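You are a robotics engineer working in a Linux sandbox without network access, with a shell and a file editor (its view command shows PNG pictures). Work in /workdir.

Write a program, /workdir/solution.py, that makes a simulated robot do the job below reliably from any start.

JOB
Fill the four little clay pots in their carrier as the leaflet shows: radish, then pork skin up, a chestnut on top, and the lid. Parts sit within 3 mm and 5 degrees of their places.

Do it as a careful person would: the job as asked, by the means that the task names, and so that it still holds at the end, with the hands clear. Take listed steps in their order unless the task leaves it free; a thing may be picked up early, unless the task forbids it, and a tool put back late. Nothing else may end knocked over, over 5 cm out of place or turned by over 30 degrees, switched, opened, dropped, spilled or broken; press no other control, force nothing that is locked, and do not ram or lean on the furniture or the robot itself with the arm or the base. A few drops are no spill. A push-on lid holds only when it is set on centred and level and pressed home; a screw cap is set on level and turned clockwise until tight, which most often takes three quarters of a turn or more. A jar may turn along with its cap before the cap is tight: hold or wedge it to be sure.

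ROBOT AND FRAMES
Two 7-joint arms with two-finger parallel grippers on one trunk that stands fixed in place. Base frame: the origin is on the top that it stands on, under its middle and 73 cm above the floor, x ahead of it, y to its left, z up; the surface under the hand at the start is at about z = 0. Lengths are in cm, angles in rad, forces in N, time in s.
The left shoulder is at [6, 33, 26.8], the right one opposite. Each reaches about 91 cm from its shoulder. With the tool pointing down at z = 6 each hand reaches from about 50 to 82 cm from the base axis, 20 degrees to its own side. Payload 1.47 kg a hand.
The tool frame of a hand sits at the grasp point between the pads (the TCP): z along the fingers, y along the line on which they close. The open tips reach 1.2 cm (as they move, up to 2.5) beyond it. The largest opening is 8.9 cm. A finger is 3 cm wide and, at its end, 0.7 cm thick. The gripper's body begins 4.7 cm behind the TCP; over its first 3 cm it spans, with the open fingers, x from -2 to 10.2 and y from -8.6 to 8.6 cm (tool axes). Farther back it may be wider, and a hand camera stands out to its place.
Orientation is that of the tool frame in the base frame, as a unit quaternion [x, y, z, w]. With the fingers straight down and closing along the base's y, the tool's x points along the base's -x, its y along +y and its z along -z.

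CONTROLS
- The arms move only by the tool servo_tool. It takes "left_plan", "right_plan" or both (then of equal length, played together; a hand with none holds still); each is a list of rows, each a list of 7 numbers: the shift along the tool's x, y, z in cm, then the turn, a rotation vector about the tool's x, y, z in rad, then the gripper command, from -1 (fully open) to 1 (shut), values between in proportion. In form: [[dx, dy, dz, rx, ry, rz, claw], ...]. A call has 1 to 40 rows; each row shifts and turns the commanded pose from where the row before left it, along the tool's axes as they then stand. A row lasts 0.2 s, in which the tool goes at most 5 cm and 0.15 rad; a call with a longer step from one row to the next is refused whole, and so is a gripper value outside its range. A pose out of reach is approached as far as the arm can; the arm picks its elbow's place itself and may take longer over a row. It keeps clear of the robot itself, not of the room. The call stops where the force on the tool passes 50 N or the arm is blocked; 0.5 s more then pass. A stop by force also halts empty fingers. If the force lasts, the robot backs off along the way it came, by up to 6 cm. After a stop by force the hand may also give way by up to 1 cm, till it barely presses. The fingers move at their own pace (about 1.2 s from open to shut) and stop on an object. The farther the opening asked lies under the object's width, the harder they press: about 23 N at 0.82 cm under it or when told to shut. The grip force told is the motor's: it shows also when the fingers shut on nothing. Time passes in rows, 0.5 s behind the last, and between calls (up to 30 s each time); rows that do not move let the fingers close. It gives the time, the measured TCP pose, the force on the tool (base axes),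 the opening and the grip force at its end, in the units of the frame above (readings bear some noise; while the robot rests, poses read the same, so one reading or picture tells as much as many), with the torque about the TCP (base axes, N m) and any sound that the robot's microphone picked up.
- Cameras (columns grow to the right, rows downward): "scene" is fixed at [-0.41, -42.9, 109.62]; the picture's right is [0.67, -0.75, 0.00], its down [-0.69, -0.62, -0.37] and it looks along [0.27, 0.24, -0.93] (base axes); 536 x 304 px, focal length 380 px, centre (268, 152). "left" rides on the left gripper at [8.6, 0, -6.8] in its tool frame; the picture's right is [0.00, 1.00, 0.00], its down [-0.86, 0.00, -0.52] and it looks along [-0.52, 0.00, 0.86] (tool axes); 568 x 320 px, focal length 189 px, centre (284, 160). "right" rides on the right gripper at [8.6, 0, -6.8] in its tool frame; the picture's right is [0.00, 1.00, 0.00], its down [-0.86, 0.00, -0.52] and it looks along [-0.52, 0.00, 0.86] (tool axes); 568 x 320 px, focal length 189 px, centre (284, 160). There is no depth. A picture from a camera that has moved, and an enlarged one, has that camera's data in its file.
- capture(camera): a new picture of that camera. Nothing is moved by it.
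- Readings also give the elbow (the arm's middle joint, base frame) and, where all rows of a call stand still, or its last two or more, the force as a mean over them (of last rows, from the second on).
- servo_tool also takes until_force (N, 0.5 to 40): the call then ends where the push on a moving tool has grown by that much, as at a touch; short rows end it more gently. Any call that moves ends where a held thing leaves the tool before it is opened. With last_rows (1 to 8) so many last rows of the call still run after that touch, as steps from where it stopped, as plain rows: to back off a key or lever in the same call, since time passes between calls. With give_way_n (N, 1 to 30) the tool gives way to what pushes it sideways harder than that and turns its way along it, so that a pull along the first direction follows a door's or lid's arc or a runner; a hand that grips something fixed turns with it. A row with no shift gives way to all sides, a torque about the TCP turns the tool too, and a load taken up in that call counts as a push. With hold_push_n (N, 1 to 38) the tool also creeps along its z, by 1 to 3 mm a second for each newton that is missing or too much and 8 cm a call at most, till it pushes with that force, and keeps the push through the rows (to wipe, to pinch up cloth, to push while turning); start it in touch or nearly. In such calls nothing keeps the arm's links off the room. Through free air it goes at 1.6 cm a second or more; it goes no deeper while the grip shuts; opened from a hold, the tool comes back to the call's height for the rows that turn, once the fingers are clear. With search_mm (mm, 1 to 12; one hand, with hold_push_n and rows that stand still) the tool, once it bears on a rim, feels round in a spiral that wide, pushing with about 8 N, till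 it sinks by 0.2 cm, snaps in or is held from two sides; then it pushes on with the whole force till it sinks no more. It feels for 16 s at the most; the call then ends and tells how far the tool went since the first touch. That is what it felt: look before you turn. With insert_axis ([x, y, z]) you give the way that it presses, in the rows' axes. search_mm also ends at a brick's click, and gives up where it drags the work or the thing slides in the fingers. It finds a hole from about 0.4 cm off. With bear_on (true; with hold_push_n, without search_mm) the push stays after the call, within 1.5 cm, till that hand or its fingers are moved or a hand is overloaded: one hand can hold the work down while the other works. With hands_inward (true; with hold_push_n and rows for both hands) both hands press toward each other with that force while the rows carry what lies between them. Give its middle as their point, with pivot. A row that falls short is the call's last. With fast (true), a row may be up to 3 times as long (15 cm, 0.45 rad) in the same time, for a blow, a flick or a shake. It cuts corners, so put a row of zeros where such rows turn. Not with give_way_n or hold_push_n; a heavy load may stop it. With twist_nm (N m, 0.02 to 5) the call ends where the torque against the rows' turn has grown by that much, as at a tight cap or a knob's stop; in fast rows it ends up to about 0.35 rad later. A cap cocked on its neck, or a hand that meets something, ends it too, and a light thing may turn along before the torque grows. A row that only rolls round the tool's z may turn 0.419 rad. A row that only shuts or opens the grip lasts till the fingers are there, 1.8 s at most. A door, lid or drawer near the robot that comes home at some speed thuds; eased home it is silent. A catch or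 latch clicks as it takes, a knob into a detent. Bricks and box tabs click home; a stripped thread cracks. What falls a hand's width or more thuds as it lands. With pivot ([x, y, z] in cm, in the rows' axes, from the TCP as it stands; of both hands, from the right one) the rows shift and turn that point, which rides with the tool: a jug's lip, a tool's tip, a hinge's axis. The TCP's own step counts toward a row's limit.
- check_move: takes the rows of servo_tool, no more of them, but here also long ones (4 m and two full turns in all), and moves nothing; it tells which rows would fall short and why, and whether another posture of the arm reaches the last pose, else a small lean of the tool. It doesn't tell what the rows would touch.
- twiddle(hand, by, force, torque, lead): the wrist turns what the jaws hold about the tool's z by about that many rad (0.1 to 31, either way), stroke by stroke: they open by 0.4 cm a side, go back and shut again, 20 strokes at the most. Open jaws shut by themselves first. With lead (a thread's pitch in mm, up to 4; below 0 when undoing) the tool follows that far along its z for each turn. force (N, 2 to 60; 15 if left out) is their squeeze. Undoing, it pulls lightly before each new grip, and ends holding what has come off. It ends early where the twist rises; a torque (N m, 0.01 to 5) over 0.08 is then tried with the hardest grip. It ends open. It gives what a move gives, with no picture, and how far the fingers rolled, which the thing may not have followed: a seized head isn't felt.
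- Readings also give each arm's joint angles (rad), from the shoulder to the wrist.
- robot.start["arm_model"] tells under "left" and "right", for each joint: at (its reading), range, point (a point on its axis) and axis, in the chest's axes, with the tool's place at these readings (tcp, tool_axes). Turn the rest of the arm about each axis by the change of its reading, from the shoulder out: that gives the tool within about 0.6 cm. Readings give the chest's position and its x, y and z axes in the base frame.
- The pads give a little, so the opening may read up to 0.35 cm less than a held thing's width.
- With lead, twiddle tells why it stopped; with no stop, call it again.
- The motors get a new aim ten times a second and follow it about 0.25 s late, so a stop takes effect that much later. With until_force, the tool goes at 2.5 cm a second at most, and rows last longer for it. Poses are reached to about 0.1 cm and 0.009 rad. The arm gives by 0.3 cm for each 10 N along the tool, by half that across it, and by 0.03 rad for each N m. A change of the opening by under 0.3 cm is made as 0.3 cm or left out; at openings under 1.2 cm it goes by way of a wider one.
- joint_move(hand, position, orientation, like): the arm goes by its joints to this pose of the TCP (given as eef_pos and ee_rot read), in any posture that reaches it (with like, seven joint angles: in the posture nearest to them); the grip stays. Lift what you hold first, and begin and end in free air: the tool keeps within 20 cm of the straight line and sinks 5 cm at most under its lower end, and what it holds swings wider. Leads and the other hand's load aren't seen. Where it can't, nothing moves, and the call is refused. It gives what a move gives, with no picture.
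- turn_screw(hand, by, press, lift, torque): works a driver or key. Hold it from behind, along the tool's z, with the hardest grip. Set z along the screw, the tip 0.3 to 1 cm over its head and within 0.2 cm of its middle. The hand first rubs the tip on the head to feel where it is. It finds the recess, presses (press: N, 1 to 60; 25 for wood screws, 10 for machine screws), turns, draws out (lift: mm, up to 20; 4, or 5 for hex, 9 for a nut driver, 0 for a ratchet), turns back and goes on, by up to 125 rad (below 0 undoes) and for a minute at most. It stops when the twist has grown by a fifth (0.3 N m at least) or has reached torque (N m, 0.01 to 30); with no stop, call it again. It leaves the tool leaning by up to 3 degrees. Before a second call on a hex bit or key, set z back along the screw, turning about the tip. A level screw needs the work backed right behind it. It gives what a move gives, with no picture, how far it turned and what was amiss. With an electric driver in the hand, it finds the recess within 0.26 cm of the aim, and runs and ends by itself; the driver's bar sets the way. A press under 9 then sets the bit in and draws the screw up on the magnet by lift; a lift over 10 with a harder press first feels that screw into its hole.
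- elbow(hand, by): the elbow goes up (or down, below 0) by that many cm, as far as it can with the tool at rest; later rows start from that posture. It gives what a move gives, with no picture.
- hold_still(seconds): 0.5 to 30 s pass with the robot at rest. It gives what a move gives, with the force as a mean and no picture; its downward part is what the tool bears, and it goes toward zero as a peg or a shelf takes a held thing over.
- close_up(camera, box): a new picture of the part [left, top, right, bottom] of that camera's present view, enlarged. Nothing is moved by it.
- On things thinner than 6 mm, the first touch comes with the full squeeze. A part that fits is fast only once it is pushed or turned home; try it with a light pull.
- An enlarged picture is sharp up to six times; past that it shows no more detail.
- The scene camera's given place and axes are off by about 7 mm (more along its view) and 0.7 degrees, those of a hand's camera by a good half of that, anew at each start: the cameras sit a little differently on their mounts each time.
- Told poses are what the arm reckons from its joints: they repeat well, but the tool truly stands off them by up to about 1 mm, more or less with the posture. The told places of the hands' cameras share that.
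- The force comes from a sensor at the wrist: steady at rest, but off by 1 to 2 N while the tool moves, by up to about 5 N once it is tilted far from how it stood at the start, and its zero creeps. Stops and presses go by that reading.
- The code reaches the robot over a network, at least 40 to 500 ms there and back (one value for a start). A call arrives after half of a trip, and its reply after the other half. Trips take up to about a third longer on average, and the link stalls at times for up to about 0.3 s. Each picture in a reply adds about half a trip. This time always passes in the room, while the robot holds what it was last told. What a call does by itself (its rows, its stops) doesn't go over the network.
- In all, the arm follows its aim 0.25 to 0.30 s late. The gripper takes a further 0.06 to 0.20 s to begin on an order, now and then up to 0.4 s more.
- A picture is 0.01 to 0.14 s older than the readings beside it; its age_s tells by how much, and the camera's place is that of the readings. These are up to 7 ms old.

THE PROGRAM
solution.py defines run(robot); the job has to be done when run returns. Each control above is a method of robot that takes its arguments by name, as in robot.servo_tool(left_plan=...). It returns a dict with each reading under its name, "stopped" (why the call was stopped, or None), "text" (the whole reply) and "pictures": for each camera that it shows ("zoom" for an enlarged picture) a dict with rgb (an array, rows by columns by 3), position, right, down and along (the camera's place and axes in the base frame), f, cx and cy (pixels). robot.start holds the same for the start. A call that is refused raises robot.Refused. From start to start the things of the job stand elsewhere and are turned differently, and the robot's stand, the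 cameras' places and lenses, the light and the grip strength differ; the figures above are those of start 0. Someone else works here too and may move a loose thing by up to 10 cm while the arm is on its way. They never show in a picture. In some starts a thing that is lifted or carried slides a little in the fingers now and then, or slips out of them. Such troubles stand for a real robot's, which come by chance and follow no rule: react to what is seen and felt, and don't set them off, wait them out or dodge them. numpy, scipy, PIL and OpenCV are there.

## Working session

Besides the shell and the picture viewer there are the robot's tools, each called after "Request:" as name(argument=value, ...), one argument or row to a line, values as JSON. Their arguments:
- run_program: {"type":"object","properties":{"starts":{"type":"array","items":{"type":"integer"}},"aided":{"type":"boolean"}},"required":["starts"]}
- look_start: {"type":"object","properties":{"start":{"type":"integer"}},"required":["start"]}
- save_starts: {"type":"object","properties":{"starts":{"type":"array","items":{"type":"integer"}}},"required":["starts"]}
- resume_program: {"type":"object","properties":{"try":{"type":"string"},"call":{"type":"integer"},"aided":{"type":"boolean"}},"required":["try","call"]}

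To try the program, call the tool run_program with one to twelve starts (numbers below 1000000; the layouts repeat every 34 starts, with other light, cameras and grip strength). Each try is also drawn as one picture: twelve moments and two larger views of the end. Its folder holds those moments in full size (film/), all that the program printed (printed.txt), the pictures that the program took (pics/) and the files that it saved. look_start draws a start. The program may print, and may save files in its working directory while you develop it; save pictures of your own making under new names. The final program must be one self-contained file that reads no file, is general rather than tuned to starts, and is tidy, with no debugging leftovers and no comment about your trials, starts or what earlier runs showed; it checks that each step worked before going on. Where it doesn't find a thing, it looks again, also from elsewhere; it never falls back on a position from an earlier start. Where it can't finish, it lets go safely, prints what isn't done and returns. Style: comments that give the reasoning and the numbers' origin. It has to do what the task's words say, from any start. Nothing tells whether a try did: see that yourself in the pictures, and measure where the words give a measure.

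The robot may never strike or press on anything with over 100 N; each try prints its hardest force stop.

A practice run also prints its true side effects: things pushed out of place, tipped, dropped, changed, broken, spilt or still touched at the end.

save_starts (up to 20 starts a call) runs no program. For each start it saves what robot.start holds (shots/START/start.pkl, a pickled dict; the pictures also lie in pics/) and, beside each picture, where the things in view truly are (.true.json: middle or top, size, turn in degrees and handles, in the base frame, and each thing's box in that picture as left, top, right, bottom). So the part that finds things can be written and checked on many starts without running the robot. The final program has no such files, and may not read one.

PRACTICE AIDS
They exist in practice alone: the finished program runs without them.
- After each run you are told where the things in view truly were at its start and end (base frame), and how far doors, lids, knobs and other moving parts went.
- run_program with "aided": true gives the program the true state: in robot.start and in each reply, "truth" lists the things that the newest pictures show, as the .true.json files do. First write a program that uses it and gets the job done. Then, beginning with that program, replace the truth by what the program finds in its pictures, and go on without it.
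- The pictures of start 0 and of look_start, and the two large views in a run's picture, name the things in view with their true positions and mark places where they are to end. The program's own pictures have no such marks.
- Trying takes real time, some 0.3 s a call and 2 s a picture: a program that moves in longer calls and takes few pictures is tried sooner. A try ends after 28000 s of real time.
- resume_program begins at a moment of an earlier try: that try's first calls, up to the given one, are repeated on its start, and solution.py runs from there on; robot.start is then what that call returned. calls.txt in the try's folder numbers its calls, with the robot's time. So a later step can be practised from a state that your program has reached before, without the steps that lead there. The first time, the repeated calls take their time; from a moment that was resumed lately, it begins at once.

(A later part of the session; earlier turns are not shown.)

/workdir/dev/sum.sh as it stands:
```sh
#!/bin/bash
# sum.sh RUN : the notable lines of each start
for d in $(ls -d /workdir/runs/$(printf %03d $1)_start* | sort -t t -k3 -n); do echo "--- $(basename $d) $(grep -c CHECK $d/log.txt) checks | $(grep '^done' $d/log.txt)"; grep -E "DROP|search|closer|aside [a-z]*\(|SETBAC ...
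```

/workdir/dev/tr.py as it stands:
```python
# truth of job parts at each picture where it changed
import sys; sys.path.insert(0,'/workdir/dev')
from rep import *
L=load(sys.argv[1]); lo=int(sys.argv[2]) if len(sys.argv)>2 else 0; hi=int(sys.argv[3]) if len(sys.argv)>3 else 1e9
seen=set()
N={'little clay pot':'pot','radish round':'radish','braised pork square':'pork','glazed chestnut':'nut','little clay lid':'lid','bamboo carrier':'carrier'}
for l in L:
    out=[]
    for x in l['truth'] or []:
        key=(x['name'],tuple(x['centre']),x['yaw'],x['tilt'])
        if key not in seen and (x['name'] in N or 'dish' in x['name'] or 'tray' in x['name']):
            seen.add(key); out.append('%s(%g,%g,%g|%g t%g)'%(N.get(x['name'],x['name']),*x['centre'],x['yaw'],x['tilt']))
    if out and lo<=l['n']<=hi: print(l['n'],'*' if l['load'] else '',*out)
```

Request:
run_program(
  starts=[60,61,63,64,67,39,37,43],
  aided=true,
)

```text
start 60: the program ran to its end; ended at 1183 s after 677 calls; force stops 0; side effects: none; picture: runs/040_start60/film.png
truly, at the start (base frame, cm): bamboo carrier middle [24.2, -19.2, 1.0], turned -87.0 degrees; little clay pot middle [15.3, -1.5, 3.1], turned -10.0 degrees; radish round middle [43.0, 13.3, 1.3], turned -90.0 degrees; braised pork square middle [44.3, -19.6, 1.8], turned -86.0 degrees; glazed chestnut middle [29.9, -57.6, 1.4], turned -87.0 degrees; little clay lid middle [17.6, -36.8, 1.9], turned -103.0 degrees; little clay pot middle [10.3, 10.9, 3.1], turned 77.0 degrees; radish round middle [43.0, 6.1, 1.3], turned -90.0 degrees; braised pork square middle [44.3, -26.2, 1.8], turned -96.0 degrees; glazed chestnut middle [35.8, -57.3, 1.4], turned -37.0 degrees; little clay lid middle [17.5, -50.4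, 1.9], turned -20.0 degrees; little clay pot middle [31.5, 0.7, 3.1], turned 0.0 degrees; radish round middle [43.0, -1.1, 1.3], turned -90.0 degrees; braised pork square middle [44.3, -32.8, 1.8], turned -88.0 degrees; glazed chestnut middle [41.8, -56.8, 1.4], turned 13.0 degrees; little clay lid middle [17.6, -68.5, 1.9], turned 147.0 degrees
truly, at the end (base frame, cm): bamboo carrier middle [24.2, -19.2, 1.0], turned -87.0 degrees; little clay pot middle [29.7, -24.2, 4.1], turned -87.0 degrees; radish round middle [29.1, -13.8, 2.4], turned -123.0 degrees; braised pork square middle [18.7, -14.3, 4.4], turned -86.0 degrees; little clay lid middle [28.9, -13.7, 8.5], turned -59.0 degrees; little clay pot middle [29.0, -13.8, 4.1], turned 93.0 degrees; radish round middle [29.7, -24.2, 2.4], turned -121.0 degrees; braised pork square middle [19.2, -24.7, 4.4], turned 4.0 degrees; little clay lid middle [29.6, -24.1, 8.5], turned 57.0 degrees; little clay pot middle [19.3, -24.7, 4.1], turned -83.0 degrees; radish round middle [18.7, -14.5, 2.4], turned -122.0 degrees; little clay lid middle [19.2, -24.6, 8.5], turned -113.0 degrees; little clay pot middle [18.7, -14.3, 4.1], turned -87.0 degrees; radish round middle [19.3, -24.7, 2.4], turned -117.0 degrees; little clay lid middle [18.7, -14.3, 8.5], turned 156.0 degrees
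done [5, 5, 5, 5] time 1182.6 | real 1474 s

start 61: the program ran to its end; ended at 1073 s after 654 calls; force stops 0; side effects: none; picture: runs/040_start61/film.png
truly, at the start (base frame, cm): bamboo carrier middle [25.6, -4.2, 1.0], turned -91.0 degrees; little clay pot middle [13.5, 12.6, 3.1], turned -6.0 degrees; radish round middle [43.0, 28.3, 1.3], turned -90.0 degrees; braised pork square middle [44.3, -4.6, 1.8], turned -86.0 degrees; glazed chestnut middle [20.9, -44.6, 1.4], turned -90.0 degrees; little clay lid middle [10.8, -22.2, 1.9], turned -75.0 degrees; radish round middle [43.0, 21.1, 1.3], turned -90.0 degrees; braised pork square middle [44.3, -11.2, 1.8], turned -96.0 degrees; glazed chestnut middle [26.9, -44.7, 1.4], turned -40.0 degrees; little clay lid middle [3.0, -44.3, 1.9], turned 155.0 degrees; little clay pot middle [29.5, 13.3, 3.1], turned -5.0 degrees; radish round middle [43.0, 13.9, 1.3], turned -90.0 degrees; braised pork square middle [44.3, -17.8, 1.8], turned -88.0 degrees; glazed chestnut middle [32.9, -44.6, 1.4], turned 10.0 degrees; little clay lid middle [33.0, -32.2, 1.9], turned -104.0 degrees; little clay pot middle [31.8, 27.1, 3.1], turned -2.0 degrees
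truly, at the end (base frame, cm): bamboo carrier middle [25.6, -4.2, 1.0], turned -91.0 degrees; little clay pot middle [30.7, -9.6, 4.1], turned 89.0 degrees; radish round middle [30.8, 0.8, 2.4], turned -135.0 degrees; braised pork square middle [20.4, 0.9, 4.4], turned -91.0 degrees; little clay lid middle [30.9, 0.8, 8.5], turned -66.0 degrees; little clay pot middle [30.9, 0.8, 4.1], turned -91.0 degrees; radish round middle [20.4, 0.9, 2.4], turned -137.0 degrees; braised pork square middle [20.3, -9.4, 4.4], turned -90.0 degrees; little clay lid middle [30.8, -9.7, 8.5], turned -39.0 degrees; little clay pot middle [20.3, -9.5, 4.1], turned 89.0 degrees; radish round middle [30.7, -9.6, 2.4], turned -120.0 degrees; little clay lid middle [20.5, 0.9, 8.5], turned -39.0 degrees; little clay pot middle [20.5, 0.9, 4.1], turned -91.0 degrees; radish round middle [20.3, -9.4, 2.4], turned -126.0 degrees; little clay lid middle [20.3, -9.5, 8.5], turned 156.0 degrees; red cake box right front ear middle [5.2, -72.6, 0.2], turned to -0.0 degrees (shut 90.0, open 0.0)
truly, parts that move: red cake box right front ear turns from 90 (shut) to 0 (open) degrees: -0 at the start, -0 to -0 on the way, -0 at the end
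done [5, 5, 5, 5] time 1073.2 | real 1413 s

start 63: the program ran to its end; ended at 1126 s after 769 calls; force stops 0; side effects: none; picture: runs/040_start63/film.png
truly, at the start (base frame, cm): bamboo carrier middle [26.2, -19.6, 1.0], turned -85.0 degrees; little clay pot middle [18.9, 0.9, 3.1], turned 16.0 degrees; radish round middle [43.0, 13.3, 1.3], turned -90.0 degrees; braised pork square middle [42.8, -17.4, 1.8], turned -86.0 degrees; glazed chestnut middle [27.4, -59.4, 1.4], turned -93.0 degrees; little clay lid middle [19.8, -39.1, 1.9], turned -88.0 degrees; little clay pot middle [15.5, 13.5, 3.1], turned -103.0 degrees; radish round middle [43.0, 6.1, 1.3], turned -90.0 degrees; braised pork square middle [42.8, -24.0, 1.8], turned -96.0 degrees; glazed chestnut middle [33.3, -59.8, 1.4], turned -43.0 degrees; little clay lid middle [16.3, -52.5, 1.9], turned -67.0 degrees; little clay pot middle [32.3, -1.3, 3.1], turned 0.0 degrees; radish round middle [43.0, -1.1, 1.3], turned -90.0 degrees; braised pork square middle [42.8, -30.6, 1.8], turned -88.0 degrees; glazed chestnut middle [39.3, -60.0, 1.4], turned 7.0 degrees; little clay lid middle [33.1, -39.4, 1.9], turned -91.0 degrees
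truly, at the end (base frame, cm): bamboo carrier middle [26.2, -19.6, 1.0], turned -85.0 degrees; little clay pot middle [20.5, -14.9, 4.1], turned 95.0 degrees; radish round middle [30.9, -13.9, 2.4], turned -122.0 degrees; braised pork square middle [21.5, -25.3, 4.4], turned -84.0 degrees; glazed chestnut middle [30.7, -13.7, 6.6], turned -82.0 degrees; little clay lid middle [30.8, -13.8, 8.5], turned -37.0 degrees; little clay pot middle [30.9, -13.9, 4.1], turned -84.0 degrees; radish round middle [31.9, -24.3, 2.4], turned -118.0 degrees; braised pork square middle [31.8, -24.3, 4.4], turned -175.0 degrees; glazed chestnut middle [20.4, -14.8, 6.6], turned -84.0 degrees; little clay lid middle [31.8, -24.3, 8.5], turned 13.0 degrees; little clay pot middle [21.6, -25.4, 4.1], turned -84.0 degrees; radish round middle [20.6, -14.9, 2.4], turned -121.0 degrees; braised pork square middle [20.5, -14.8, 4.4], turned 5.0 degrees; glazed chestnut middle [21.5, -25.1, 6.6], turned -87.0 degrees; little clay lid middle [20.5, -14.9, 8.5], turned -27.0 degrees
done [5, 5, 5, 5] time 1126.1 | real 1522 s

start 64: the program ran to its end; ended at 1120 s after 796 calls; force stops 0; side effects: none; picture: runs/040_start64/film.png
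truly, at the start (base frame, cm): bamboo carrier middle [28.5, -4.4, 1.0], turned -94.0 degrees; little clay pot middle [23.8, 14.1, 3.1], turned -20.0 degrees; radish round middle [48.0, 28.3, 1.3], turned -90.0 degrees; braised pork square middle [48.4, -5.7, 1.8], turned -89.0 degrees; glazed chestnut middle [20.3, -51.0, 1.4], turned -76.0 degrees; little clay lid middle [23.2, -30.6, 1.9], turned -59.0 degrees; little clay pot middle [23.3, 28.3, 3.1], turned -110.0 degrees; radish round middle [48.0, 21.1, 1.3], turned -90.0 degrees; braised pork square middle [48.1, -12.3, 1.8], turned -99.0 degrees; glazed chestnut middle [26.1, -49.6, 1.4], turned -26.0 degrees; little clay lid middle [57.7, -40.2, 1.9], turned -83.0 degrees; little clay pot middle [36.9, 13.3, 3.1], turned 0.0 degrees; radish round middle [48.0, 13.9, 1.3], turned -90.0 degrees; braised pork square middle [47.8, -18.9, 1.8], turned -91.0 degrees; glazed chestnut middle [31.9, -48.1, 1.4], turned 24.0 degrees; little clay lid middle [35.7, -22.2, 1.9], turned -86.0 degrees
truly, at the end (base frame, cm): bamboo carrier middle [28.5, -4.4, 1.0], turned -94.0 degrees; little clay pot middle [33.4, -10.0, 4.1], turned 86.0 degrees; radish round middle [34.0, 0.5, 2.4], turned -133.0 degrees; little clay pot middle [34.1, 0.5, 4.1], turned -93.0 degrees; radish round middle [23.7, 1.1, 2.4], turned -138.0 degrees; braised pork square middle [23.1, -9.2, 4.4], turned -94.0 degrees; little clay lid middle [33.4, -10.0, 8.5], turned -35.0 degrees; little clay pot middle [23.1, -9.3, 4.1], turned -93.0 degrees; radish round middle [33.3, -10.0, 2.4], turned -158.0 degrees; braised pork square middle [34.0, 0.6, 4.4], turned -93.0 degrees; little clay lid middle [23.6, 1.1, 8.5], turned -43.0 degrees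; little clay pot middle [23.6, 1.1, 4.1], turned 86.0 degrees; radish round middle [23.0, -9.2, 2.4], turned -126.0 degrees; braised pork square middle [33.4, -9.9, 4.4], turned -94.0 degrees; little clay lid middle [23.1, -9.2, 8.5], turned 43.0 degrees
done [5, 5, 5, 5] time 1120.0 | real 1481 s

start 67: the program ran to its end; ended at 1076 s after 723 calls; force stops 0; side effects: none; picture: runs/040_start67/film.png
truly, at the start (base frame, cm): bamboo carrier middle [30.4, -9.4, 1.0], turned -85.0 degrees; little clay pot middle [25.3, 8.5, 3.1], turned -10.0 degrees; radish round middle [48.0, 23.3, 1.3], turned -90.0 degrees; braised pork square middle [47.9, -9.9, 1.8], turned -88.0 degrees; glazed chestnut middle [32.0, -55.8, 1.4], turned -69.0 degrees; little clay lid middle [18.8, -26.9, 1.9], turned -96.0 degrees; radish round middle [48.0, 16.1, 1.3], turned -90.0 degrees; braised pork square middle [47.6, -16.5, 1.8], turned -98.0 degrees; glazed chestnut middle [37.5, -53.7, 1.4], turned -19.0 degrees; little clay lid middle [18.3, -40.0, 1.9], turned -153.0 degrees; little clay pot middle [37.2, 10.0, 3.1], turned -1.0 degrees; radish round middle [48.0, 8.9, 1.3], turned -90.0 degrees; braised pork square middle [47.4, -23.1, 1.8], turned -90.0 degrees; glazed chestnut middle [43.0, -51.5, 1.4], turned 31.0 degrees; little clay lid middle [35.2, -29.1, 1.9], turned -88.0 degrees; little clay pot middle [33.4, 25.1, 3.1], turned 155.0 degrees
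truly, at the end (base frame, cm): bamboo carrier middle [30.4, -9.4, 1.0], turned -85.0 degrees; little clay pot middle [36.1, -14.3, 4.1], turned 96.0 degrees; radish round middle [35.1, -3.9, 2.4], turned -132.0 degrees; braised pork square middle [24.8, -4.7, 4.4], turned -84.0 degrees; little clay lid middle [35.2, -3.9, 8.5], turned -73.0 degrees; little clay pot middle [35.2, -3.9, 4.1], turned 95.0 degrees; radish round middle [36.2, -14.2, 2.4], turned -119.0 degrees; braised pork square middle [25.8, -15.1, 4.4], turned -85.0 degrees; little clay lid middle [36.1, -14.3, 8.5], turned -97.0 degrees; little clay pot middle [25.9, -15.1, 4.1], turned -85.0 degrees; radish round middle [24.9, -4.7, 2.4], turned -121.0 degrees; braised pork square middle [35.1, -3.8, 4.4], turned -85.0 degrees; little clay lid middle [24.9, -4.7, 8.5], turned -39.0 degrees; little clay pot middle [24.9, -4.7, 4.1], turned 95.0 degrees; little clay lid middle [25.9, -15.1, 8.5], turned -36.0 degrees
done [5, 5, 5, 5] time 1075.5 | real 1392 s

start 39: the program ran to its end; ended at 1485 s after 1051 calls; force stops 0; side effects: ck cell was pushed out of place; ck cell is still touched; picture: runs/040_start39/film.png
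truly, at the start (base frame, cm): bamboo carrier middle [23.8, -14.5, 1.0], turned -84.0 degrees; little clay pot middle [16.2, 6.3, 3.1], turned -14.0 degrees; radish round middle [43.0, 18.3, 1.3], turned -90.0 degrees; braised pork square middle [43.8, -16.1, 1.8], turned -87.0 degrees; glazed chestnut middle [20.4, -57.5, 1.4], turned -98.0 degrees; little clay lid middle [20.1, -33.9, 1.9], turned -76.0 degrees; radish round middle [43.0, 11.1, 1.3], turned -90.0 degrees; braised pork square middle [43.6, -22.7, 1.8], turned -97.0 degrees; glazed chestnut middle [26.3, -58.4, 1.4], turned -48.0 degrees; little clay lid middle [19.5, -47.4, 1.9], turned -94.0 degrees; little clay pot middle [31.1, 3.6, 3.1], turned 1.0 degrees; radish round middle [43.0, 3.9, 1.3], turned -90.0 degrees; braised pork square middle [43.4, -29.3, 1.8], turned -89.0 degrees; glazed chestnut middle [32.2, -59.1, 1.4], turned 2.0 degrees; little clay lid middle [33.8, -32.5, 1.9], turned -95.0 degrees; little clay pot middle [31.5, 17.1, 3.1], turned 41.0 degrees
truly, at the end (base frame, cm): bamboo carrier middle [25.9, -25.8, 1.0], turned -94.0 degrees; little clay pot middle [30.6, -31.4, 4.1], turned 86.0 degrees; braised pork square middle [30.6, -31.3, 4.4], turned -93.0 degrees; glazed chestnut middle [31.4, -20.8, 6.6], turned -94.0 degrees; little clay lid middle [20.0, -40.0, 1.9], turned -84.0 degrees; little clay pot middle [31.4, -20.9, 4.1], turned 86.0 degrees; radish round middle [21.0, -20.2, 2.4], turned -131.0 degrees; braised pork square middle [20.3, -30.5, 4.4], turned -4.0 degrees; glazed chestnut middle [20.9, -20.2, 6.6], turned -92.0 degrees; little clay lid middle [19.5, -48.0, 1.9], turned -94.0 degrees; little clay pot middle [21.0, -20.2, 4.1], turned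 -92.0 degrees; braised pork square middle [20.8, -20.1, 4.4], turned -92.0 degrees; glazed chestnut middle [32.2, -59.1, 1.4], turned 2.0 degrees; little clay lid middle [35.0, -41.0, 1.9], turned -94.0 degrees; little clay pot middle [20.3, -30.6, 4.1], turned 80.0 degrees; radish round middle [20.3, -30.6, 2.4], turned -20.0 degrees
done [3, 4, 4, 4] time 1484.7 | real 2042 s

start 37: the program ran to its end; ended at 1125 s after 739 calls; force stops 0; side effects: none; picture: runs/040_start37/film.png
truly, at the start (base frame, cm): bamboo carrier middle [28.7, -21.0, 1.0], turned -86.0 degrees; little clay pot middle [23.3, -1.0, 3.1], turned 14.0 degrees; radish round middle [48.0, 13.3, 1.3], turned -90.0 degrees; braised pork square middle [48.3, -20.7, 1.8], turned -89.0 degrees; glazed chestnut middle [23.4, -62.6, 1.4], turned -91.0 degrees; little clay lid middle [31.3, -50.5, 1.9], turned 106.0 degrees; little clay pot middle [15.7, 14.3, 3.1], turned 75.0 degrees; radish round middle [48.0, 6.1, 1.3], turned -90.0 degrees; braised pork square middle [47.9, -27.3, 1.8], turned -99.0 degrees; glazed chestnut middle [29.3, -62.8, 1.4], turned -41.0 degrees; little clay lid middle [12.5, -46.9, 1.9], turned -69.0 degrees; little clay pot middle [36.2, -1.9, 3.1], turned -6.0 degrees; radish round middle [48.0, -1.1, 1.3], turned -90.0 degrees; braised pork square middle [47.5, -33.9, 1.8], turned -91.0 degrees; glazed chestnut middle [35.3, -62.8, 1.4], turned 9.0 degrees; little clay lid middle [33.3, -38.5, 1.9], turned -80.0 degrees
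truly, at the end (base frame, cm): bamboo carrier middle [28.7, -21.0, 1.0], turned -86.0 degrees; little clay pot middle [34.2, -25.7, 4.1], turned 93.0 degrees; radish round middle [33.5, -15.4, 2.4], turned -128.0 degrees; braised pork square middle [23.2, -16.1, 4.4], turned -85.0 degrees; little clay lid middle [23.8, -26.5, 8.5], turned 160.0 degrees; little clay pot middle [33.5, -15.4, 4.1], turned 93.0 degrees; radish round middle [34.2, -25.8, 2.4], turned -122.0 degrees; braised pork square middle [23.8, -26.6, 4.4], turned 3.0 degrees; little clay lid middle [33.5, -15.4, 8.5], turned 26.0 degrees; little clay pot middle [23.7, -26.6, 4.1], turned -87.0 degrees; radish round middle [23.2, -16.2, 2.4], turned -124.0 degrees; braised pork square middle [33.5, -15.3, 4.4], turned -86.0 degrees; little clay lid middle [23.1, -16.0, 8.5], turned -24.0 degrees; little clay pot middle [23.1, -16.1, 4.1], turned 93.0 degrees; little clay lid middle [34.2, -25.6, 8.5], turned 164.0 degrees
done [5, 5, 5, 5] time 1124.7 | real 1483 s

start 43: the program ran to its end; ended at 1128 s after 669 calls; force stops 0; side effects: none; picture: runs/040_start43/film.png
truly, at the start (base frame, cm): bamboo carrier middle [31.8, -11.7, 1.0], turned -90.0 degrees; radish round middle [48.0, 23.3, 1.3], turned -90.0 degrees; braised pork square middle [49.3, -9.6, 1.8], turned -86.0 degrees; glazed chestnut middle [28.1, -54.7, 1.4], turned -84.0 degrees; little clay lid middle [22.8, -29.5, 1.9], turned -89.0 degrees; radish round middle [48.0, 16.1, 1.3], turned -90.0 degrees; braised pork square middle [49.3, -16.2, 1.8], turned -96.0 degrees; glazed chestnut middle [34.0, -54.2, 1.4], turned -34.0 degrees; little clay lid middle [29.7, -40.4, 1.9], turned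 -69.0 degrees; little clay pot middle [31.1, 5.9, 3.1], turned -1.0 degrees; radish round middle [48.0, 8.9, 1.3], turned -90.0 degrees; braised pork square middle [49.3, -22.8, 1.8], turned -88.0 degrees; glazed chestnut middle [40.0, -53.5, 1.4], turned 16.0 degrees; little clay lid middle [38.3, -28.4, 1.9], turned -84.0 degrees; little clay pot middle [31.4, 16.0, 3.1], turned 3.0 degrees; radish round middle [48.0, 1.7, 1.3], turned -90.0 degrees
truly, at the end (base frame, cm): bamboo carrier middle [31.8, -11.7, 1.0], turned -90.0 degrees; little clay pot middle [26.8, -16.9, 4.1], turned -87.0 degrees; radish round middle [37.1, -6.5, 2.4], turned -125.0 degrees; braised pork square middle [26.8, -16.9, 4.4], turned -89.0 degrees; little clay lid middle [37.1, -6.4, 8.5], turned -71.0 degrees; little clay pot middle [26.7, -6.4, 4.1], turned -90.0 degrees; radish round middle [26.7, -6.6, 2.4], turned -128.0 degrees; little clay lid middle [37.2, -16.9, 8.5], turned -24.0 degrees; little clay pot middle [37.2, -16.9, 4.1], turned 91.0 degrees; radish round middle [37.2, -16.9, 2.4], turned -121.0 degrees; little clay pot middle [37.1, -6.3, 4.1], turned -91.0 degrees; radish round middle [26.7, -17.0, 2.4], turned -116.0 degrees; little clay lid middle [26.7, -16.8, 8.5], turned -145.0 degrees
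done [5, 5, 5, 5] time 1127.8 | real 1406 s
```

```bash
cd /workdir/dev; ./sum.sh 40 14; python3 st.py 40
```

```text
--- 040_start37 0 checks | done [5, 5, 5, 5] time 1124.7
SETBACK 145 Trying again: the pot does not lie as it seemed to
search pot(33.00,5.79,0.00|-86 t0 s0.77) pot(33.14,5.42,7.11|142 t168 s0.41) 625
search pot(35.00,12.29,0.00|-86 t0 s0.86) pot(32.84,5.90,0.04|-171 t1 s0.75) 628
closer pot(32.84,5.91,0.06|-172 t1 s0.75) 1001
placed radish(22.79,-16.04,1.60|-86 t0 s1.00) shift 0.28 yaw 0.0 CORRECT
placed radish(33.96,-25.66,1.60|-84 t0 s0.99) shift 0.22 yaw 0.0 CORRECT
placed radish(33.26,-15.31,1.60|-86 t0 s0.99) shift 0.22 yaw 0.0 CORRECT
placed chestnut(33.57,-15.15,5.70|-82 t0 s0.93) shift 0.22 yaw 4.3 CORRECT
placed chestnut(34.29,-25.52,5.70|-83 t0 s0.96) shift 0.22 yaw 3.0 CORRECT
--- 040_start39 32 checks | done [3, 4, 4, 4] time 1484.7
SETBACK 132 Trying again: the carrier is not where it was
SETBACK 284 Trying again: found no way to bring the radish to its place
SETBACK 585 Trying again: found no way to take the chestnut
SETBACK 595 Trying again: found no way to look at the chestnut
SETBACK 619 Trying again: the fingers met something on their way to the chestnut
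SETBACK 680 Trying again: found no way to take the chestnut
SETBACK 729 Trying again: the chestnut does not lie as it seemed to
SETBACK 757 Trying again: the chestnut does not lie as it seemed to
SETBACK 778 Trying again: found no way to look at the chestnut
SETBACK 824 Trying again: the chestnut does not lie as it seemed to
SETBACK 858 Trying again: the chestnut does not lie as it seemed to
SETBACK 889 Trying again: the chestnut does not lie as it seemed to
SETBACK 924 Trying again: the chestnut does not lie as it seemed to
SETBACK 950 Trying again: the chestnut does not lie as it seemed to
--- 040_start43 0 checks | done [5, 5, 5, 5] time 1127.8
placed radish(27.07,-16.85,1.60|-90 t0 s1.00) shift 0.32 yaw 0.0 CORRECT
placed radish(37.41,-16.80,1.60|-86 t0 s0.99) shift 0.25 yaw 0.0 CORRECT
placed radish(26.94,-6.34,1.60|-91 t0 s1.00) shift 0.27 yaw 0.0 CORRECT
placed radish(37.18,-6.14,1.60|-88 t0 s1.00) shift 0.30 yaw 0.0 CORRECT
--- 040_start60 7 checks | done [5, 5, 5, 5] time 1182.6
SETBACK 129 Trying again: the pot met something on its way down
Held up: the left arm did not get there (None)
placed chestnut(28.92,-13.63,5.70|-85 t0 s0.95) shift 0.20 yaw 1.6 CORRECT
placed chestnut(28.96,-13.78,5.70|-83 t0 s0.95) shift 0.14 yaw 4.0 CORRECT
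--- 040_start61 2 checks | done [5, 5, 5, 5] time 1073.2
--- 040_start63 0 checks | done [5, 5, 5, 5] time 1126.1
SETBACK 308 Trying again: found no way to take the pork
SETBACK 360 Trying again: found no way to take the pork
aside pork(42.84,-24.10,0.48|-95 t0 s0.78) pitch 0.00 [30.          3.36042461  0.        ]
search pork(30.00,3.42,0.00|-85 t0 s0.95) pork(29.96,3.29,-0.04|-178 t1 s0.81) 216
closer pork(29.95,3.31,-0.04|-178 t1 s0.79) 324
SETBACK 425 Trying again: found no way to take the pork
placed chestnut(21.29,-25.22,5.70|-85 t0 s0.96) shift 0.28 yaw 0.4 CORRECT
placed chestnut(31.60,-24.37,5.70|-87 t0 s0.93) shift 0.24 yaw 2.5 CORRECT
--- 040_start64 0 checks | done [5, 5, 5, 5] time 1120.0
slip at [48.  13.4  3.3] 4.02 0.1 stopped in row 6 (left hand): the held thing left the tool; the commanded pose is now the measur
SETBACK 229 Trying again: the radish slipped out of the fingers
search radish(48.00,14.03,0.48|-94 t0 s0.93) radish(48.00,13.81,0.54|-25 t1 s0.94) 216
closer radish(48.01,13.80,0.56|-24 t1 s0.90) 324
slip at [34.7 -9.   9.8] 3.59 0.0 stopped in row 19 (left hand): the held thing left the tool; the commanded pose is now the measu
SETBACK 270 Trying again: the radish slipped out of the fingers
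missing radish(33.30,-10.17,1.60|-85 t0 s0.00)
SETBACK 276 Trying again: the radish is not in its place
search radish(44.50,-4.47,0.00|-94 t0 s0.66) radish(44.35,-4.79,0.89|-172 t26 s0.84) 216
closer radish(44.36,-4.79,0.89|-160 t26 s0.83) 324
aside radish(44.36,-4.79,0.89|-160 t26 s0.83) pitch 0.34 [40.         15.56439353  0.        ]
search radish(40.00,15.53,0.00|-94 t0 s0.66) radish(40.05,15.39,0.34|63 t27 s0.58) 216
closer radish(39.88,15.77,0.25|-9 t30 s0.62) 324
aside radish(39.88,15.77,0.25|-9 t30 s0.62) pitch 0.52 [40.         15.56439353  0.        ]
--- 040_start67 0 checks | done [5, 5, 5, 5] time 1075.5
placed radish(25.99,-15.11,1.60|-85 t0 s0.99) shift 0.22 yaw 0.0 CORRECT
placed radish(35.61,-3.95,1.60|-87 t0 s1.00) shift 0.41 yaw 0.0 CORRECT
placed chestnut(24.82,-4.93,5.70|-81 t0 s0.96) shift 0.17 yaw 3.6 CORRECT
SETBACK 613 Trying again: the fingers did not get hold of the lid
slip at [ 24.6 -35.    3.6] 0.0 18.1 stopped in row 11 (right hand): the held thing left the tool; the commanded pose is now the m
SETBACK 632 Trying again: the lid slipped out of the fingers
search lid(21.50,-38.50,0.00|-85 t0 s0.85) lid(21.50,-38.69,0.03|-88 t0 s0.75) 487
closer lid(21.50,-38.70,0.05|-90 t0 s0.74) 729
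37 pot 4 0.18 1 t0 | radi 3 0.06 0 t0 | pork 3 0.15 1 t0 | ches 3 0.19 3 t6 | lid 3 0.18 0 t0
39 pot 4 0.13 6 t0 | radi 3 0.09 0 t0 | pork 3 0.31 2 t0 | ches 2 0.18 2 t6 | lid 0
43 pot 4 0.22 3 t0 | radi 3 0.20 0 t0 | pork 3 0.22 1 t0 | ches 3 0.22 3 t6 | lid 3 0.20 0 t0
60 pot 4 0.14 4 t0 | radi 4 0.22 0 t0 | pork 3 0.09 1 t0 | ches 3 0.24 1 t6 | lid 3 0.22 0 t0
61 pot 3 0.19 0 t0 | radi 3 0.21 0 t0 | pork 3 0.21 1 t0 | ches 3 0.14 2 t6 | lid 3 0.23 0 t0
63 pot 4 0.21 1 t0 | radi 3 0.07 0 t0 | pork 3 0.10 1 t0 | ches 3 0.35 3 t6 | lid 3 0.21 0 t0
64 pot 4 0.17 1 t0 | radi 4 0.09 0 t0 | pork 3 0.18 1 t0 | ches 3 0.13 2 t6 | lid 3 0.17 0 t0
67 pot 3 0.24 1 t0 | radi 3 0.18 0 t0 | pork 3 0.14 1 t0 | ches 3 0.18 1 t6 | lid 3 0.19 0 t0
```

```bash
cd /workdir/dev; grep -n "" ../runs/040_start39/log.txt | awk -F: '$1>0' | sed -n '/SETBACK 132/,$p' | grep -v "^[0-9]*:   match\|held \|stays\|^[0-9]*:raw\|   pic\|   now" | cut -d: -f2- | cut -c1-165 | awk '/CHECK/{c++; if(c>2) next} !/CHECK/{c=0} {print}' | head -190
```

```text
SETBACK 132 Trying again: the carrier is not where it was
carrier [ 25.77 -25.75 -93.78   1.8 ]
carrier anew carrier(25.87,-25.86,0.03|-94 t0 s0.85) moved 11.51
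== pot 145 220.9
examine pot(36.00,-11.51,0.00|-94 t0 s0.79) pot(36.02,-11.50,0.10|49 t0 s0.88)
gripped pot 7.88 24.0 at [ 36.   -11.48   5.61]
touch True [ 0.08 -0.03  0.02]
placed pot(30.69,-31.40,1.09|-94 t0 s0.89) shift 0.01 yaw 0.1 
== pot 170 251.4
examine pot(4.19,17.56,0.02|-92 t0 s0.83) pot(3.70,18.15,0.10|-89 t0 s0.90)
gripped pot 7.88 23.2 at [ 3.74 18.16  5.63]
touch True [-0.02  0.14  0.01]
placed pot(31.40,-20.96,1.11|-94 t0 s0.84) shift 0.08 yaw 0.0 
== pot 198 293.3
   CHECK 199 left hand would fall short: row 9, 10 (row 9: the arm would meet the other arm; short by 2.7 cm and 0.244 rad; no clear posture reaches the last pose fr
aside left 0.9 [-2.2  0.9  2.   1.8 -0.8  1.8  0.9]
   CHECK 203 left hand would fall short: row 9, 10 (row 9: the arm would meet the other arm; short by 4.1 cm and 0.07 rad; no clear posture reaches the last pose fro
carrier anew carrier(25.86,-25.86,-0.01|-94 t0 s0.82) moved 0.02
examine pot(33.50,2.99,0.00|-94 t0 s0.83) pot(33.42,3.04,0.09|-20 t0 s0.85)
gripped pot 7.84 23.9 at [33.33  3.04  5.51]
touch True [-0.    0.03  0.03]
placed pot(21.02,-20.37,1.07|-94 t0 s0.86) shift 0.07 yaw 0.1 
== radish 239 350.2
pot pot(20.31,-30.66,1.07|-94 t0 s0.85) pot(20.34,-30.54,1.07|-100 t0 s0.92)
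examine radish(42.50,-3.51,0.48|-84 t0 s0.80) radish(42.98,-3.34,0.59|-83 t0 s0.98)
gripped radish 4.16 3.9 at [42.95 -3.42  3.66]
   CHECK 257 left hand would fall short: row 9, 10, 11, 12 (row 9: the arm would meet the other arm; short by 2.1 cm and 0.017 rad; no clear posture reaches the last
   CHECK 258 left hand would fall short: row 9, 10, 11, 12 (row 9: the arm would meet the other arm; short by 2.4 cm and 0.017 rad; no clear posture reaches the last
SETBACK 284 Trying again: found no way to bring the radish to its place
== radish 288 392.8
aside left 1.2 [-0.5 -0.1 -0.6  1.8 -0.1  1.4 -0.6]
aside left 2.2 [-1.6 -0.1 -0.6  1.8 -0.1  1.4 -0.6]
pot pot(20.28,-30.47,1.07|-100 t0 s0.85) pot(20.29,-30.52,1.10|-100 t0 s0.91)
examine radish(42.97,-3.34,0.46|-83 t0 s0.98) radish(42.97,-3.33,0.62|-85 t0 s0.97)
gripped radish 4.2 4.0 at [43.11 -3.56  3.56]
touch False [-0.    0.01  0.21]
pot pot(20.29,-30.52,1.10|-100 t0 s0.85) pot(20.27,-30.51,1.10|-100 t0 s0.91)
placed radish(20.22,-30.54,1.60|-94 t0 s1.00) shift 0.07 yaw 0.0 
== radish 323 454.1
aside right -1.2 [-1.8 -0.1  0.6  1.8  0.1  1.4  2.1]
aside right -2.2 [-1.6 -0.1 -0.6  1.8 -0.1  1.4  2.2]
pot pot(30.69,-31.40,1.09|-94 t0 s0.89) pot(30.73,-31.38,1.10|-94 t0 s0.93)
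examine radish(42.50,3.99,0.48|-84 t0 s0.85) radish(42.98,3.86,0.60|-82 t0 s0.98)
gripped radish 4.16 3.2 at [42.92  3.88  3.6 ]
touch False [0.05 0.02 0.13]
pot pot(30.73,-31.38,1.10|-94 t0 s0.89) pot(30.74,-31.38,1.09|-94 t0 s0.91)
placed radish(30.78,-31.43,1.60|-97 t0 s1.00) shift 0.08 yaw 0.0 
== radish 359 513.9
examine radish(43.00,11.49,0.48|-94 t0 s0.92) radish(43.00,11.09,0.53|-93 t0 s0.96)
gripped radish 4.12 2.9 at [42.95 11.08  3.67]
touch False [0.04 0.   0.13]
pot pot(21.02,-20.37,1.07|-94 t0 s0.86) pot(21.05,-20.38,1.08|-94 t0 s0.89)
placed radish(21.01,-20.32,1.60|-101 t0 s0.75) shift 0.08 yaw 0.0 
== radish 383 544.9
pot pot(31.40,-20.96,1.11|-94 t0 s0.84) pot(31.41,-20.94,1.05|-94 t0 s0.93)
examine radish(43.00,18.49,0.48|-84 t0 s0.88) radish(43.01,18.27,0.55|-82 t0 s0.98)
gripped radish 4.16 4.3 at [43.04 18.29  3.68]
touch False [-0.03 -0.01  0.12]
pot pot(31.41,-20.94,1.05|-94 t0 s0.84) pot(31.42,-20.96,1.07|-94 t0 s0.89)
placed radish(31.40,-21.02,1.60|-94 t0 s1.00) shift 0.06 yaw 0.0 
== pork 411 580.2
aside left 1.2 [-0.3 -0.1 -0.8  1.8 -0.1  1.4 -1.9]
aside left 2.2 [-1.6 -0.1 -0.6  1.8 -0.1  1.4 -1.9]
examine pork(43.00,-22.51,0.48|-84 t0 s0.86) pork(43.57,-22.68,0.52|-97 t0 s0.83)
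   skin 0.18 match 0.96 floor 0.04
gripped pork 3.31 4.0 at [ 43.5  -22.93   3.87]
touch False [0.02 0.04 0.1 ]
pot pot(20.27,-30.51,1.10|-100 t0 s0.85) pot(20.29,-30.53,1.09|-100 t0 s0.91)
placed pork(20.26,-30.50,3.10|-93 t0 s0.89) shift 0.10 yaw 1.1 
== pork 442 638.1
pot pot(20.99,-20.31,1.08|-94 t0 s0.86) pot(20.99,-20.32,1.11|-94 t0 s0.91)
examine pork(43.50,-29.01,0.48|-94 t0 s0.97) pork(43.41,-29.28,0.46|-89 t0 s0.79)
   skin 0.14 match 0.97 floor -0.02
gripped pork 3.31 4.0 at [ 43.41 -29.05   3.86]
touch False [-0.06 -0.   -0.  ]
pot pot(20.99,-20.32,1.11|-94 t0 s0.86) pot(20.92,-20.18,1.08|-92 t0 s0.92)
placed pork(20.87,-20.19,3.10|-92 t0 s0.77) shift 0.12 yaw 2.4 
== pork 469 678.9
pot pot(31.36,-20.88,1.07|-94 t0 s0.84) pot(31.38,-20.94,1.09|-94 t0 s0.89)
examine pork(42.50,-35.51,0.48|-84 t0 s0.86) pork(43.23,-35.87,0.53|-93 t0 s0.85)
   skin 0.16 match 0.99 floor 0.05
gripped pork 3.31 4.5 at [ 43.19 -35.84   3.87]
touch False [ 0.   -0.    0.07]
pot pot(31.38,-20.94,1.09|-94 t0 s0.84) pot(31.38,-20.92,1.09|-94 t0 s0.93)
placed pork(31.35,-20.94,3.10|-93 t0 s0.85) shift 0.04 yaw 1.5 
== pork 496 715.0
pot pot(30.67,-31.31,1.09|-94 t0 s0.89) pot(30.69,-31.31,1.08|-94 t0 s0.90)
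examine pork(43.50,-16.01,0.48|-84 t0 s0.85) pork(43.75,-16.08,0.57|-86 t0 s0.84)
   skin 0.14 match 0.95 floor 0.09
gripped pork 3.31 5.7 at [ 43.75 -16.09   3.93]
touch False [-0.03  0.03  0.05]
pot pot(30.69,-31.31,1.08|-94 t0 s0.89) pot(30.61,-31.30,1.09|-94 t0 s0.92)
placed pork(30.54,-31.23,3.10|-92 t0 s0.88) shift 0.14 yaw 1.7 
== chestnut 524 752.6
examine chestnut(20.00,-57.51,0.48|-84 t0 s0.84) chestnut(20.28,-57.57,0.43|-98 t0 s0.86)
touch at pick [-0.02 -0.04  0.23]
gripped chestnut 2.79 10.0 at [ 20.29 -57.49   3.62]
touch False [-0.03 -0.01  0.07]
pot pot(31.38,-20.92,1.09|-94 t0 s0.84) pot(31.37,-20.88,1.09|-94 t0 s0.94)
placed chestnut(31.38,-20.85,5.70|-94 t0 s0.95) shift 0.11 yaw 0.5 
== chestnut 550 794.8
examine chestnut(25.50,-58.51,0.48|-84 t0 s0.87) chestnut(26.25,-58.45,0.46|-49 t0 s0.90)
touch at pick [0.05 0.05 0.24]
gripped chestnut 2.56 6.7 at [ 26.21 -58.49   3.61]
touch False [-0.01 -0.11  0.11]
pot pot(20.92,-20.18,1.08|-92 t0 s0.86) pot(20.92,-20.16,1.08|-92 t0 s0.95)
placed chestnut(20.96,-20.22,5.70|-92 t0 s0.97) shift 0.08 yaw 2.5 
== chestnut 576 834.7
examine chestnut(31.50,-58.51,0.48|-84 t0 s0.88) chestnut(32.16,-59.12,0.48|3 t0 s0.88)
SETBACK 585 Trying again: found no way to take the chestnut
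== chestnut 585 844.7
aside right -1.2 [-0.4 -0.1 -0.7  1.8 -0.1  1.4  1.9]
aside right -2.2 [-1.6 -0.1 -0.6  1.8 -0.1  1.4  1.9]
SETBACK 595 Trying again: found no way to look at the chestnut
== chestnut 595 865.9
aside left 1.2 [-1.5 -0.1  0.2  1.8  0.   1.4  2.1]
aside left 2.2 [-1.9 -0.1 -0.3  1.8 -0.   1.4  2.1]
examine chestnut(32.16,-59.12,0.48|3 t0 s0.85) chestnut(32.17,-59.13,0.46|2 t0 s0.86)
touch at pick [ 0.02 -0.08  0.98]
SETBACK 619 Trying again: the fingers met something on their way to the chestnut
== chestnut 619 907.8
examine chestnut(37.00,-59.01,0.48|-84 t0 s0.90) chestnut(37.91,-59.73,0.43|49 t0 s0.83)
touch at pick [-0.03  0.03  0.06]
gripped chestnut 2.6 4.9 at [ 37.68 -59.76   3.42]
touch False [0.05 0.02 0.2 ]
pot pot(20.29,-30.53,1.09|-100 t0 s0.85) pot(20.21,-30.49,1.09|-100 t0 s0.93)
placed chestnut(20.19,-30.51,5.70|-92 t0 s0.93) shift 0.12 yaw 2.3 
== chestnut 647 952.0
examine chestnut(41.00,38.99,0.00|-84 t0 s0.92) chestnut(41.82,40.10,0.40|50 t0 s0.72)
SETBACK 680 Trying again: found no way to take the chestnut
== chestnut 680 995.1
aside right -1.2 [ 0.6 -0.8 -1.2  1.8 -0.7  1.7  0.7]
aside right -2.2 [-1.6 -0.1 -0.5  1.8 -0.1  1.4  0.1]
   CHECK 693 left hand would fall short: row 9, 10 (row 9: the arm would meet the other arm; short by 0.4 cm and 0.017 rad; no clear posture reaches the last pose fr
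carrier anew carrier(25.92,-25.83,-0.04|-94 t0 s0.69) moved 0.05
pot pot(30.68,-31.37,1.09|-94 t0 s0.89) pot(30.63,-31.34,1.08|-94 t0 s0.92)
examine chestnut(41.82,40.10,0.40|50 t0 s0.96) chestnut(41.90,39.88,-0.04|-25 t0 s0.68)
SETBACK 729 Trying again: the chestnut does not lie as it seemed to
== chestnut 729 1068.3
examine chestnut(35.00,-16.01,2.00|-94 t0 s0.55) chestnut(33.12,-16.15,1.95|45 t0 s0.43)
SETBACK 757 Trying again: the chestnut does not lie as it seemed to
== chestnut 757 1099.1
SETBACK 778 Trying again: found no way to look at the chestnut
== chestnut 778 1120.9
aside left 1.2 [ 0.3 -0.5 -1.2  1.8 -0.5  1.5  2.1]
aside left 2.2 [-1.6 -0.1 -0.5  1.8 -0.1  1.4  1.8]
pot pot(30.57,-31.26,1.08|-94 t0 s0.89) pot(30.52,-31.26,1.09|-94 t0 s0.94)
examine chestnut(36.00,40.99,0.00|-94 t0 s0.73) chestnut(36.11,43.03,-0.11|121 t0 s0.62)
SETBACK 824 Trying again: the chestnut does not lie as it seemed to
== chestnut 824 1194.5
examine chestnut(34.00,-36.51,2.00|-94 t0 s0.50) chestnut(34.35,-35.11,1.76|-13 t0 s0.54)
SETBACK 858 Trying again: the chestnut does not lie as it seemed to
== chestnut 858 1238.0
examine chestnut(34.00,33.49,0.00|-94 t0 s0.66) chestnut(35.79,33.47,0.06|-90 t0 s0.58)
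SETBACK 889 Trying again: the chestnut does not lie as it seemed to
== chestnut 889 1276.6
examine chestnut(23.00,-35.51,2.00|-94 t0 s0.44) chestnut(22.21,-34.78,1.88|13 t0 s0.53)
SETBACK 924 Trying again: the chestnut does not lie as it seemed to
== chestnut 924 1323.1
examine chestnut(35.50,-64.51,0.48|-94 t0 s0.49) chestnut(36.52,-64.37,0.34|-106 t0 s0.51)
SETBACK 950 Trying again: the chestnut does not lie as it seemed to
== chestnut 950 1353.3
aside right -0.9 [-1.  -0.1  0.1  1.8  0.   1.4  0.3]
examine chestnut(34.50,39.99,0.00|-94 t0 s0.81) chestnut(34.50,39.99,0.00|-94 t0 s0.00)
SETBACK 985 Trying again: the chestnut does not lie as it seemed to
== chestnut 985 1399.8
examine chestnut(39.00,-64.51,0.48|-94 t0 s0.41) chestnut(37.67,-64.55,0.68|48 t0 s0.54)
SETBACK 1017 Trying again: the chestnut does not lie as it seemed to
== chestnut 1017 1441.5
examine chestnut(37.50,38.49,0.00|-94 t0 s0.79) chestnut(37.36,40.62,0.11|116 t0 s0.65)
SETBACK 1051 Trying again: the chestnut does not lie as it seemed to
== chestnut 1051 1484.7
SETBACK 1051 Trying again: the carrier is not in sight
== chestnut 1051 1484.7
SETBACK 1051 Trying again: the carrier is not in sight
== chestnut 1051 1484.7
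SETBACK 1051 Trying again: the carrier is not in sight
== chestnut 1051 1484.7
SETBACK 1051 Trying again: the carrier is not in sight
== chestnut 1051 1484.7
SETBACK 1051 Trying again: the carrier is not in sight
== chestnut 1051 1484.7
SETBACK 1051 Trying again: the carrier is not in sight
== chestnut 1051 1484.7
SETBACK 1051 Trying again: the carrier is not in sight
== chestnut 1051 1484.7
SETBACK 1051 Trying again: the carrier is not in sight
== chestnut 1051 1484.7
SETBACK 1051 Trying again: the carrier is not in sight
== chestnut 1051 1484.7
```

```bash
cd /workdir/dev; grep -E "^placed chestnut|^placed lid|^placed pork|^mount|^pot" ../runs/040_start63/log.txt | tail -32 | cut -c1-140; python3 tr.py 40.63 430 800 | cut -c1-200 | tail -32
```

```text
pot pot(21.54,-25.41,1.06|-85 t0 s0.89) pot(21.53,-25.40,1.07|-85 t0 s0.92)
pot pot(20.49,-14.94,1.08|-85 t0 s0.90) pot(20.52,-14.91,1.07|-85 t0 s0.93)
pot pot(31.93,-24.39,1.04|-85 t0 s0.89) pot(31.93,-24.39,1.07|-85 t0 s0.93)
pot pot(30.90,-13.98,1.07|-85 t0 s0.90) pot(30.91,-13.99,1.08|-85 t0 s0.95)
pot pot(21.47,-25.34,1.07|-85 t0 s0.89) pot(21.52,-25.36,1.08|-85 t0 s0.91)
pot pot(21.58,-25.42,1.08|-85 t0 s0.89) pot(21.58,-25.37,1.05|-85 t0 s0.93)
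placed pork(21.55,-25.38,3.10|-83 t0 s0.86) shift 0.10 yaw 1.6 
pot pot(20.46,-14.84,1.07|-85 t0 s0.90) pot(20.43,-14.87,1.10|-85 t0 s0.93)
pot pot(31.87,-24.33,1.07|-85 t0 s0.89) pot(31.87,-24.33,1.09|-85 t0 s0.94)
pot pot(31.87,-24.33,1.09|-85 t0 s0.89) pot(31.84,-24.33,1.07|-84 t0 s0.96)
placed pork(31.70,-24.30,3.10|-83 t0 s0.89) shift 0.14 yaw 1.4 
pot pot(20.43,-14.87,1.10|-85 t0 s0.90) pot(20.44,-14.90,1.08|-85 t0 s0.95)
placed pork(20.46,-14.83,3.10|-84 t0 s0.91) shift 0.07 yaw 0.7 
pot pot(30.85,-13.93,1.08|-85 t0 s0.90) pot(30.82,-13.94,1.12|-85 t0 s0.93)
pot pot(30.82,-13.94,1.12|-85 t0 s0.90) pot(30.77,-13.92,1.11|-84 t0 s0.96)
placed pork(30.64,-13.89,3.10|-83 t0 s0.88) shift 0.19 yaw 1.9 
pot pot(30.77,-13.92,1.11|-84 t0 s0.90) pot(30.80,-13.93,1.11|-84 t0 s0.96)
placed chestnut(30.70,-13.82,5.70|-83 t0 s0.94) shift 0.16 yaw 2.0 
pot pot(20.44,-14.90,1.08|-85 t0 s0.90) pot(20.43,-14.89,1.08|-85 t0 s0.95)
placed chestnut(20.33,-14.88,5.70|-83 t0 s0.93) shift 0.15 yaw 1.6 
pot pot(21.52,-25.31,1.05|-85 t0 s0.89) pot(21.53,-25.35,1.09|-85 t0 s0.92)
placed chestnut(21.29,-25.22,5.70|-85 t0 s0.96) shift 0.28 yaw 0.4 CORRECT
pot pot(21.53,-25.35,1.09|-85 t0 s0.89) pot(21.54,-25.36,1.08|-85 t0 s0.92)
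placed chestnut(21.48,-25.22,5.70|-85 t0 s0.95) shift 0.15 yaw 0.4 
pot pot(31.84,-24.33,1.07|-84 t0 s0.89) pot(31.84,-24.34,1.09|-84 t0 s0.96)
placed chestnut(31.60,-24.37,5.70|-87 t0 s0.93) shift 0.24 yaw 2.5 CORRECT
pot pot(31.84,-24.34,1.09|-84 t0 s0.89) pot(31.83,-24.34,1.10|-84 t0 s0.96)
placed chestnut(31.75,-24.38,5.70|-82 t0 s0.95) shift 0.11 yaw 2.5 
placed lid(30.77,-13.78,6.66|-89 t1 s0.84) shift 0.15 yaw 0.0 
placed lid(20.42,-14.85,6.63|-88 t0 s0.84) shift 0.04 yaw 0.0 
placed lid(21.50,-25.31,6.65|-87 t0 s0.79) shift 0.06 yaw 0.0 
placed lid(31.75,-24.32,6.64|-87 t0 s0.86) shift 0.08 yaw 0.0 
452 * pork(31.9,-24.4,10.3|-175 t0)
459  pork(31.8,-24.3,4.4|-175 t0)
473  pork(42.8,-30.6,1.8|-87 t0)
476 * pork(20.5,-14.9,10.3|4 t0)
483  pork(20.5,-14.8,4.4|5 t0)
510  radish(30.9,-14,2.4|-123 t0) pot(30.8,-14,4.1|-84 t0)
527  nut(27.4,-59.5,1.4|-92 t6)
530 * nut(30.7,-13.8,9.8|-83 t6)
537  nut(30.7,-13.8,6.6|-83 t6)
552  nut(33.4,-59.8,1.4|-42 t6)
555 * nut(20.4,-14.8,9.8|-84 t5)
563  nut(20.4,-14.8,6.6|-84 t6)
581 * nut(21.3,-25.2,9.9|-86 t6)
588  nut(21.3,-25.2,6.6|-87 t6)
595  nut(21.3,-25.3,6.6|-87 t7)
598 * nut(21.5,-25.3,9.9|-87 t7)
606  nut(21.5,-25.1,6.6|-87 t6)
664  lid(19.8,-39,1.9|-88 t0)
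667 * lid(30.8,-13.8,11.1|-37 t0)
674  radish(30.9,-13.9,2.4|-122 t0) nut(30.7,-13.7,6.6|-82 t6) lid(30.8,-13.8,8.5|-37 t0) pot(30.9,-13.9,4.1|-84 t0)
694 * lid(20.5,-14.9,11.2|-26 t0)
701  lid(20.5,-14.9,8.5|-27 t0)
750  lid(16.2,-52.4,1.9|-67 t0)
753 * lid(31.8,-24.3,11.1|13 t0)
760  lid(31.8,-24.3,8.5|13 t0)
```

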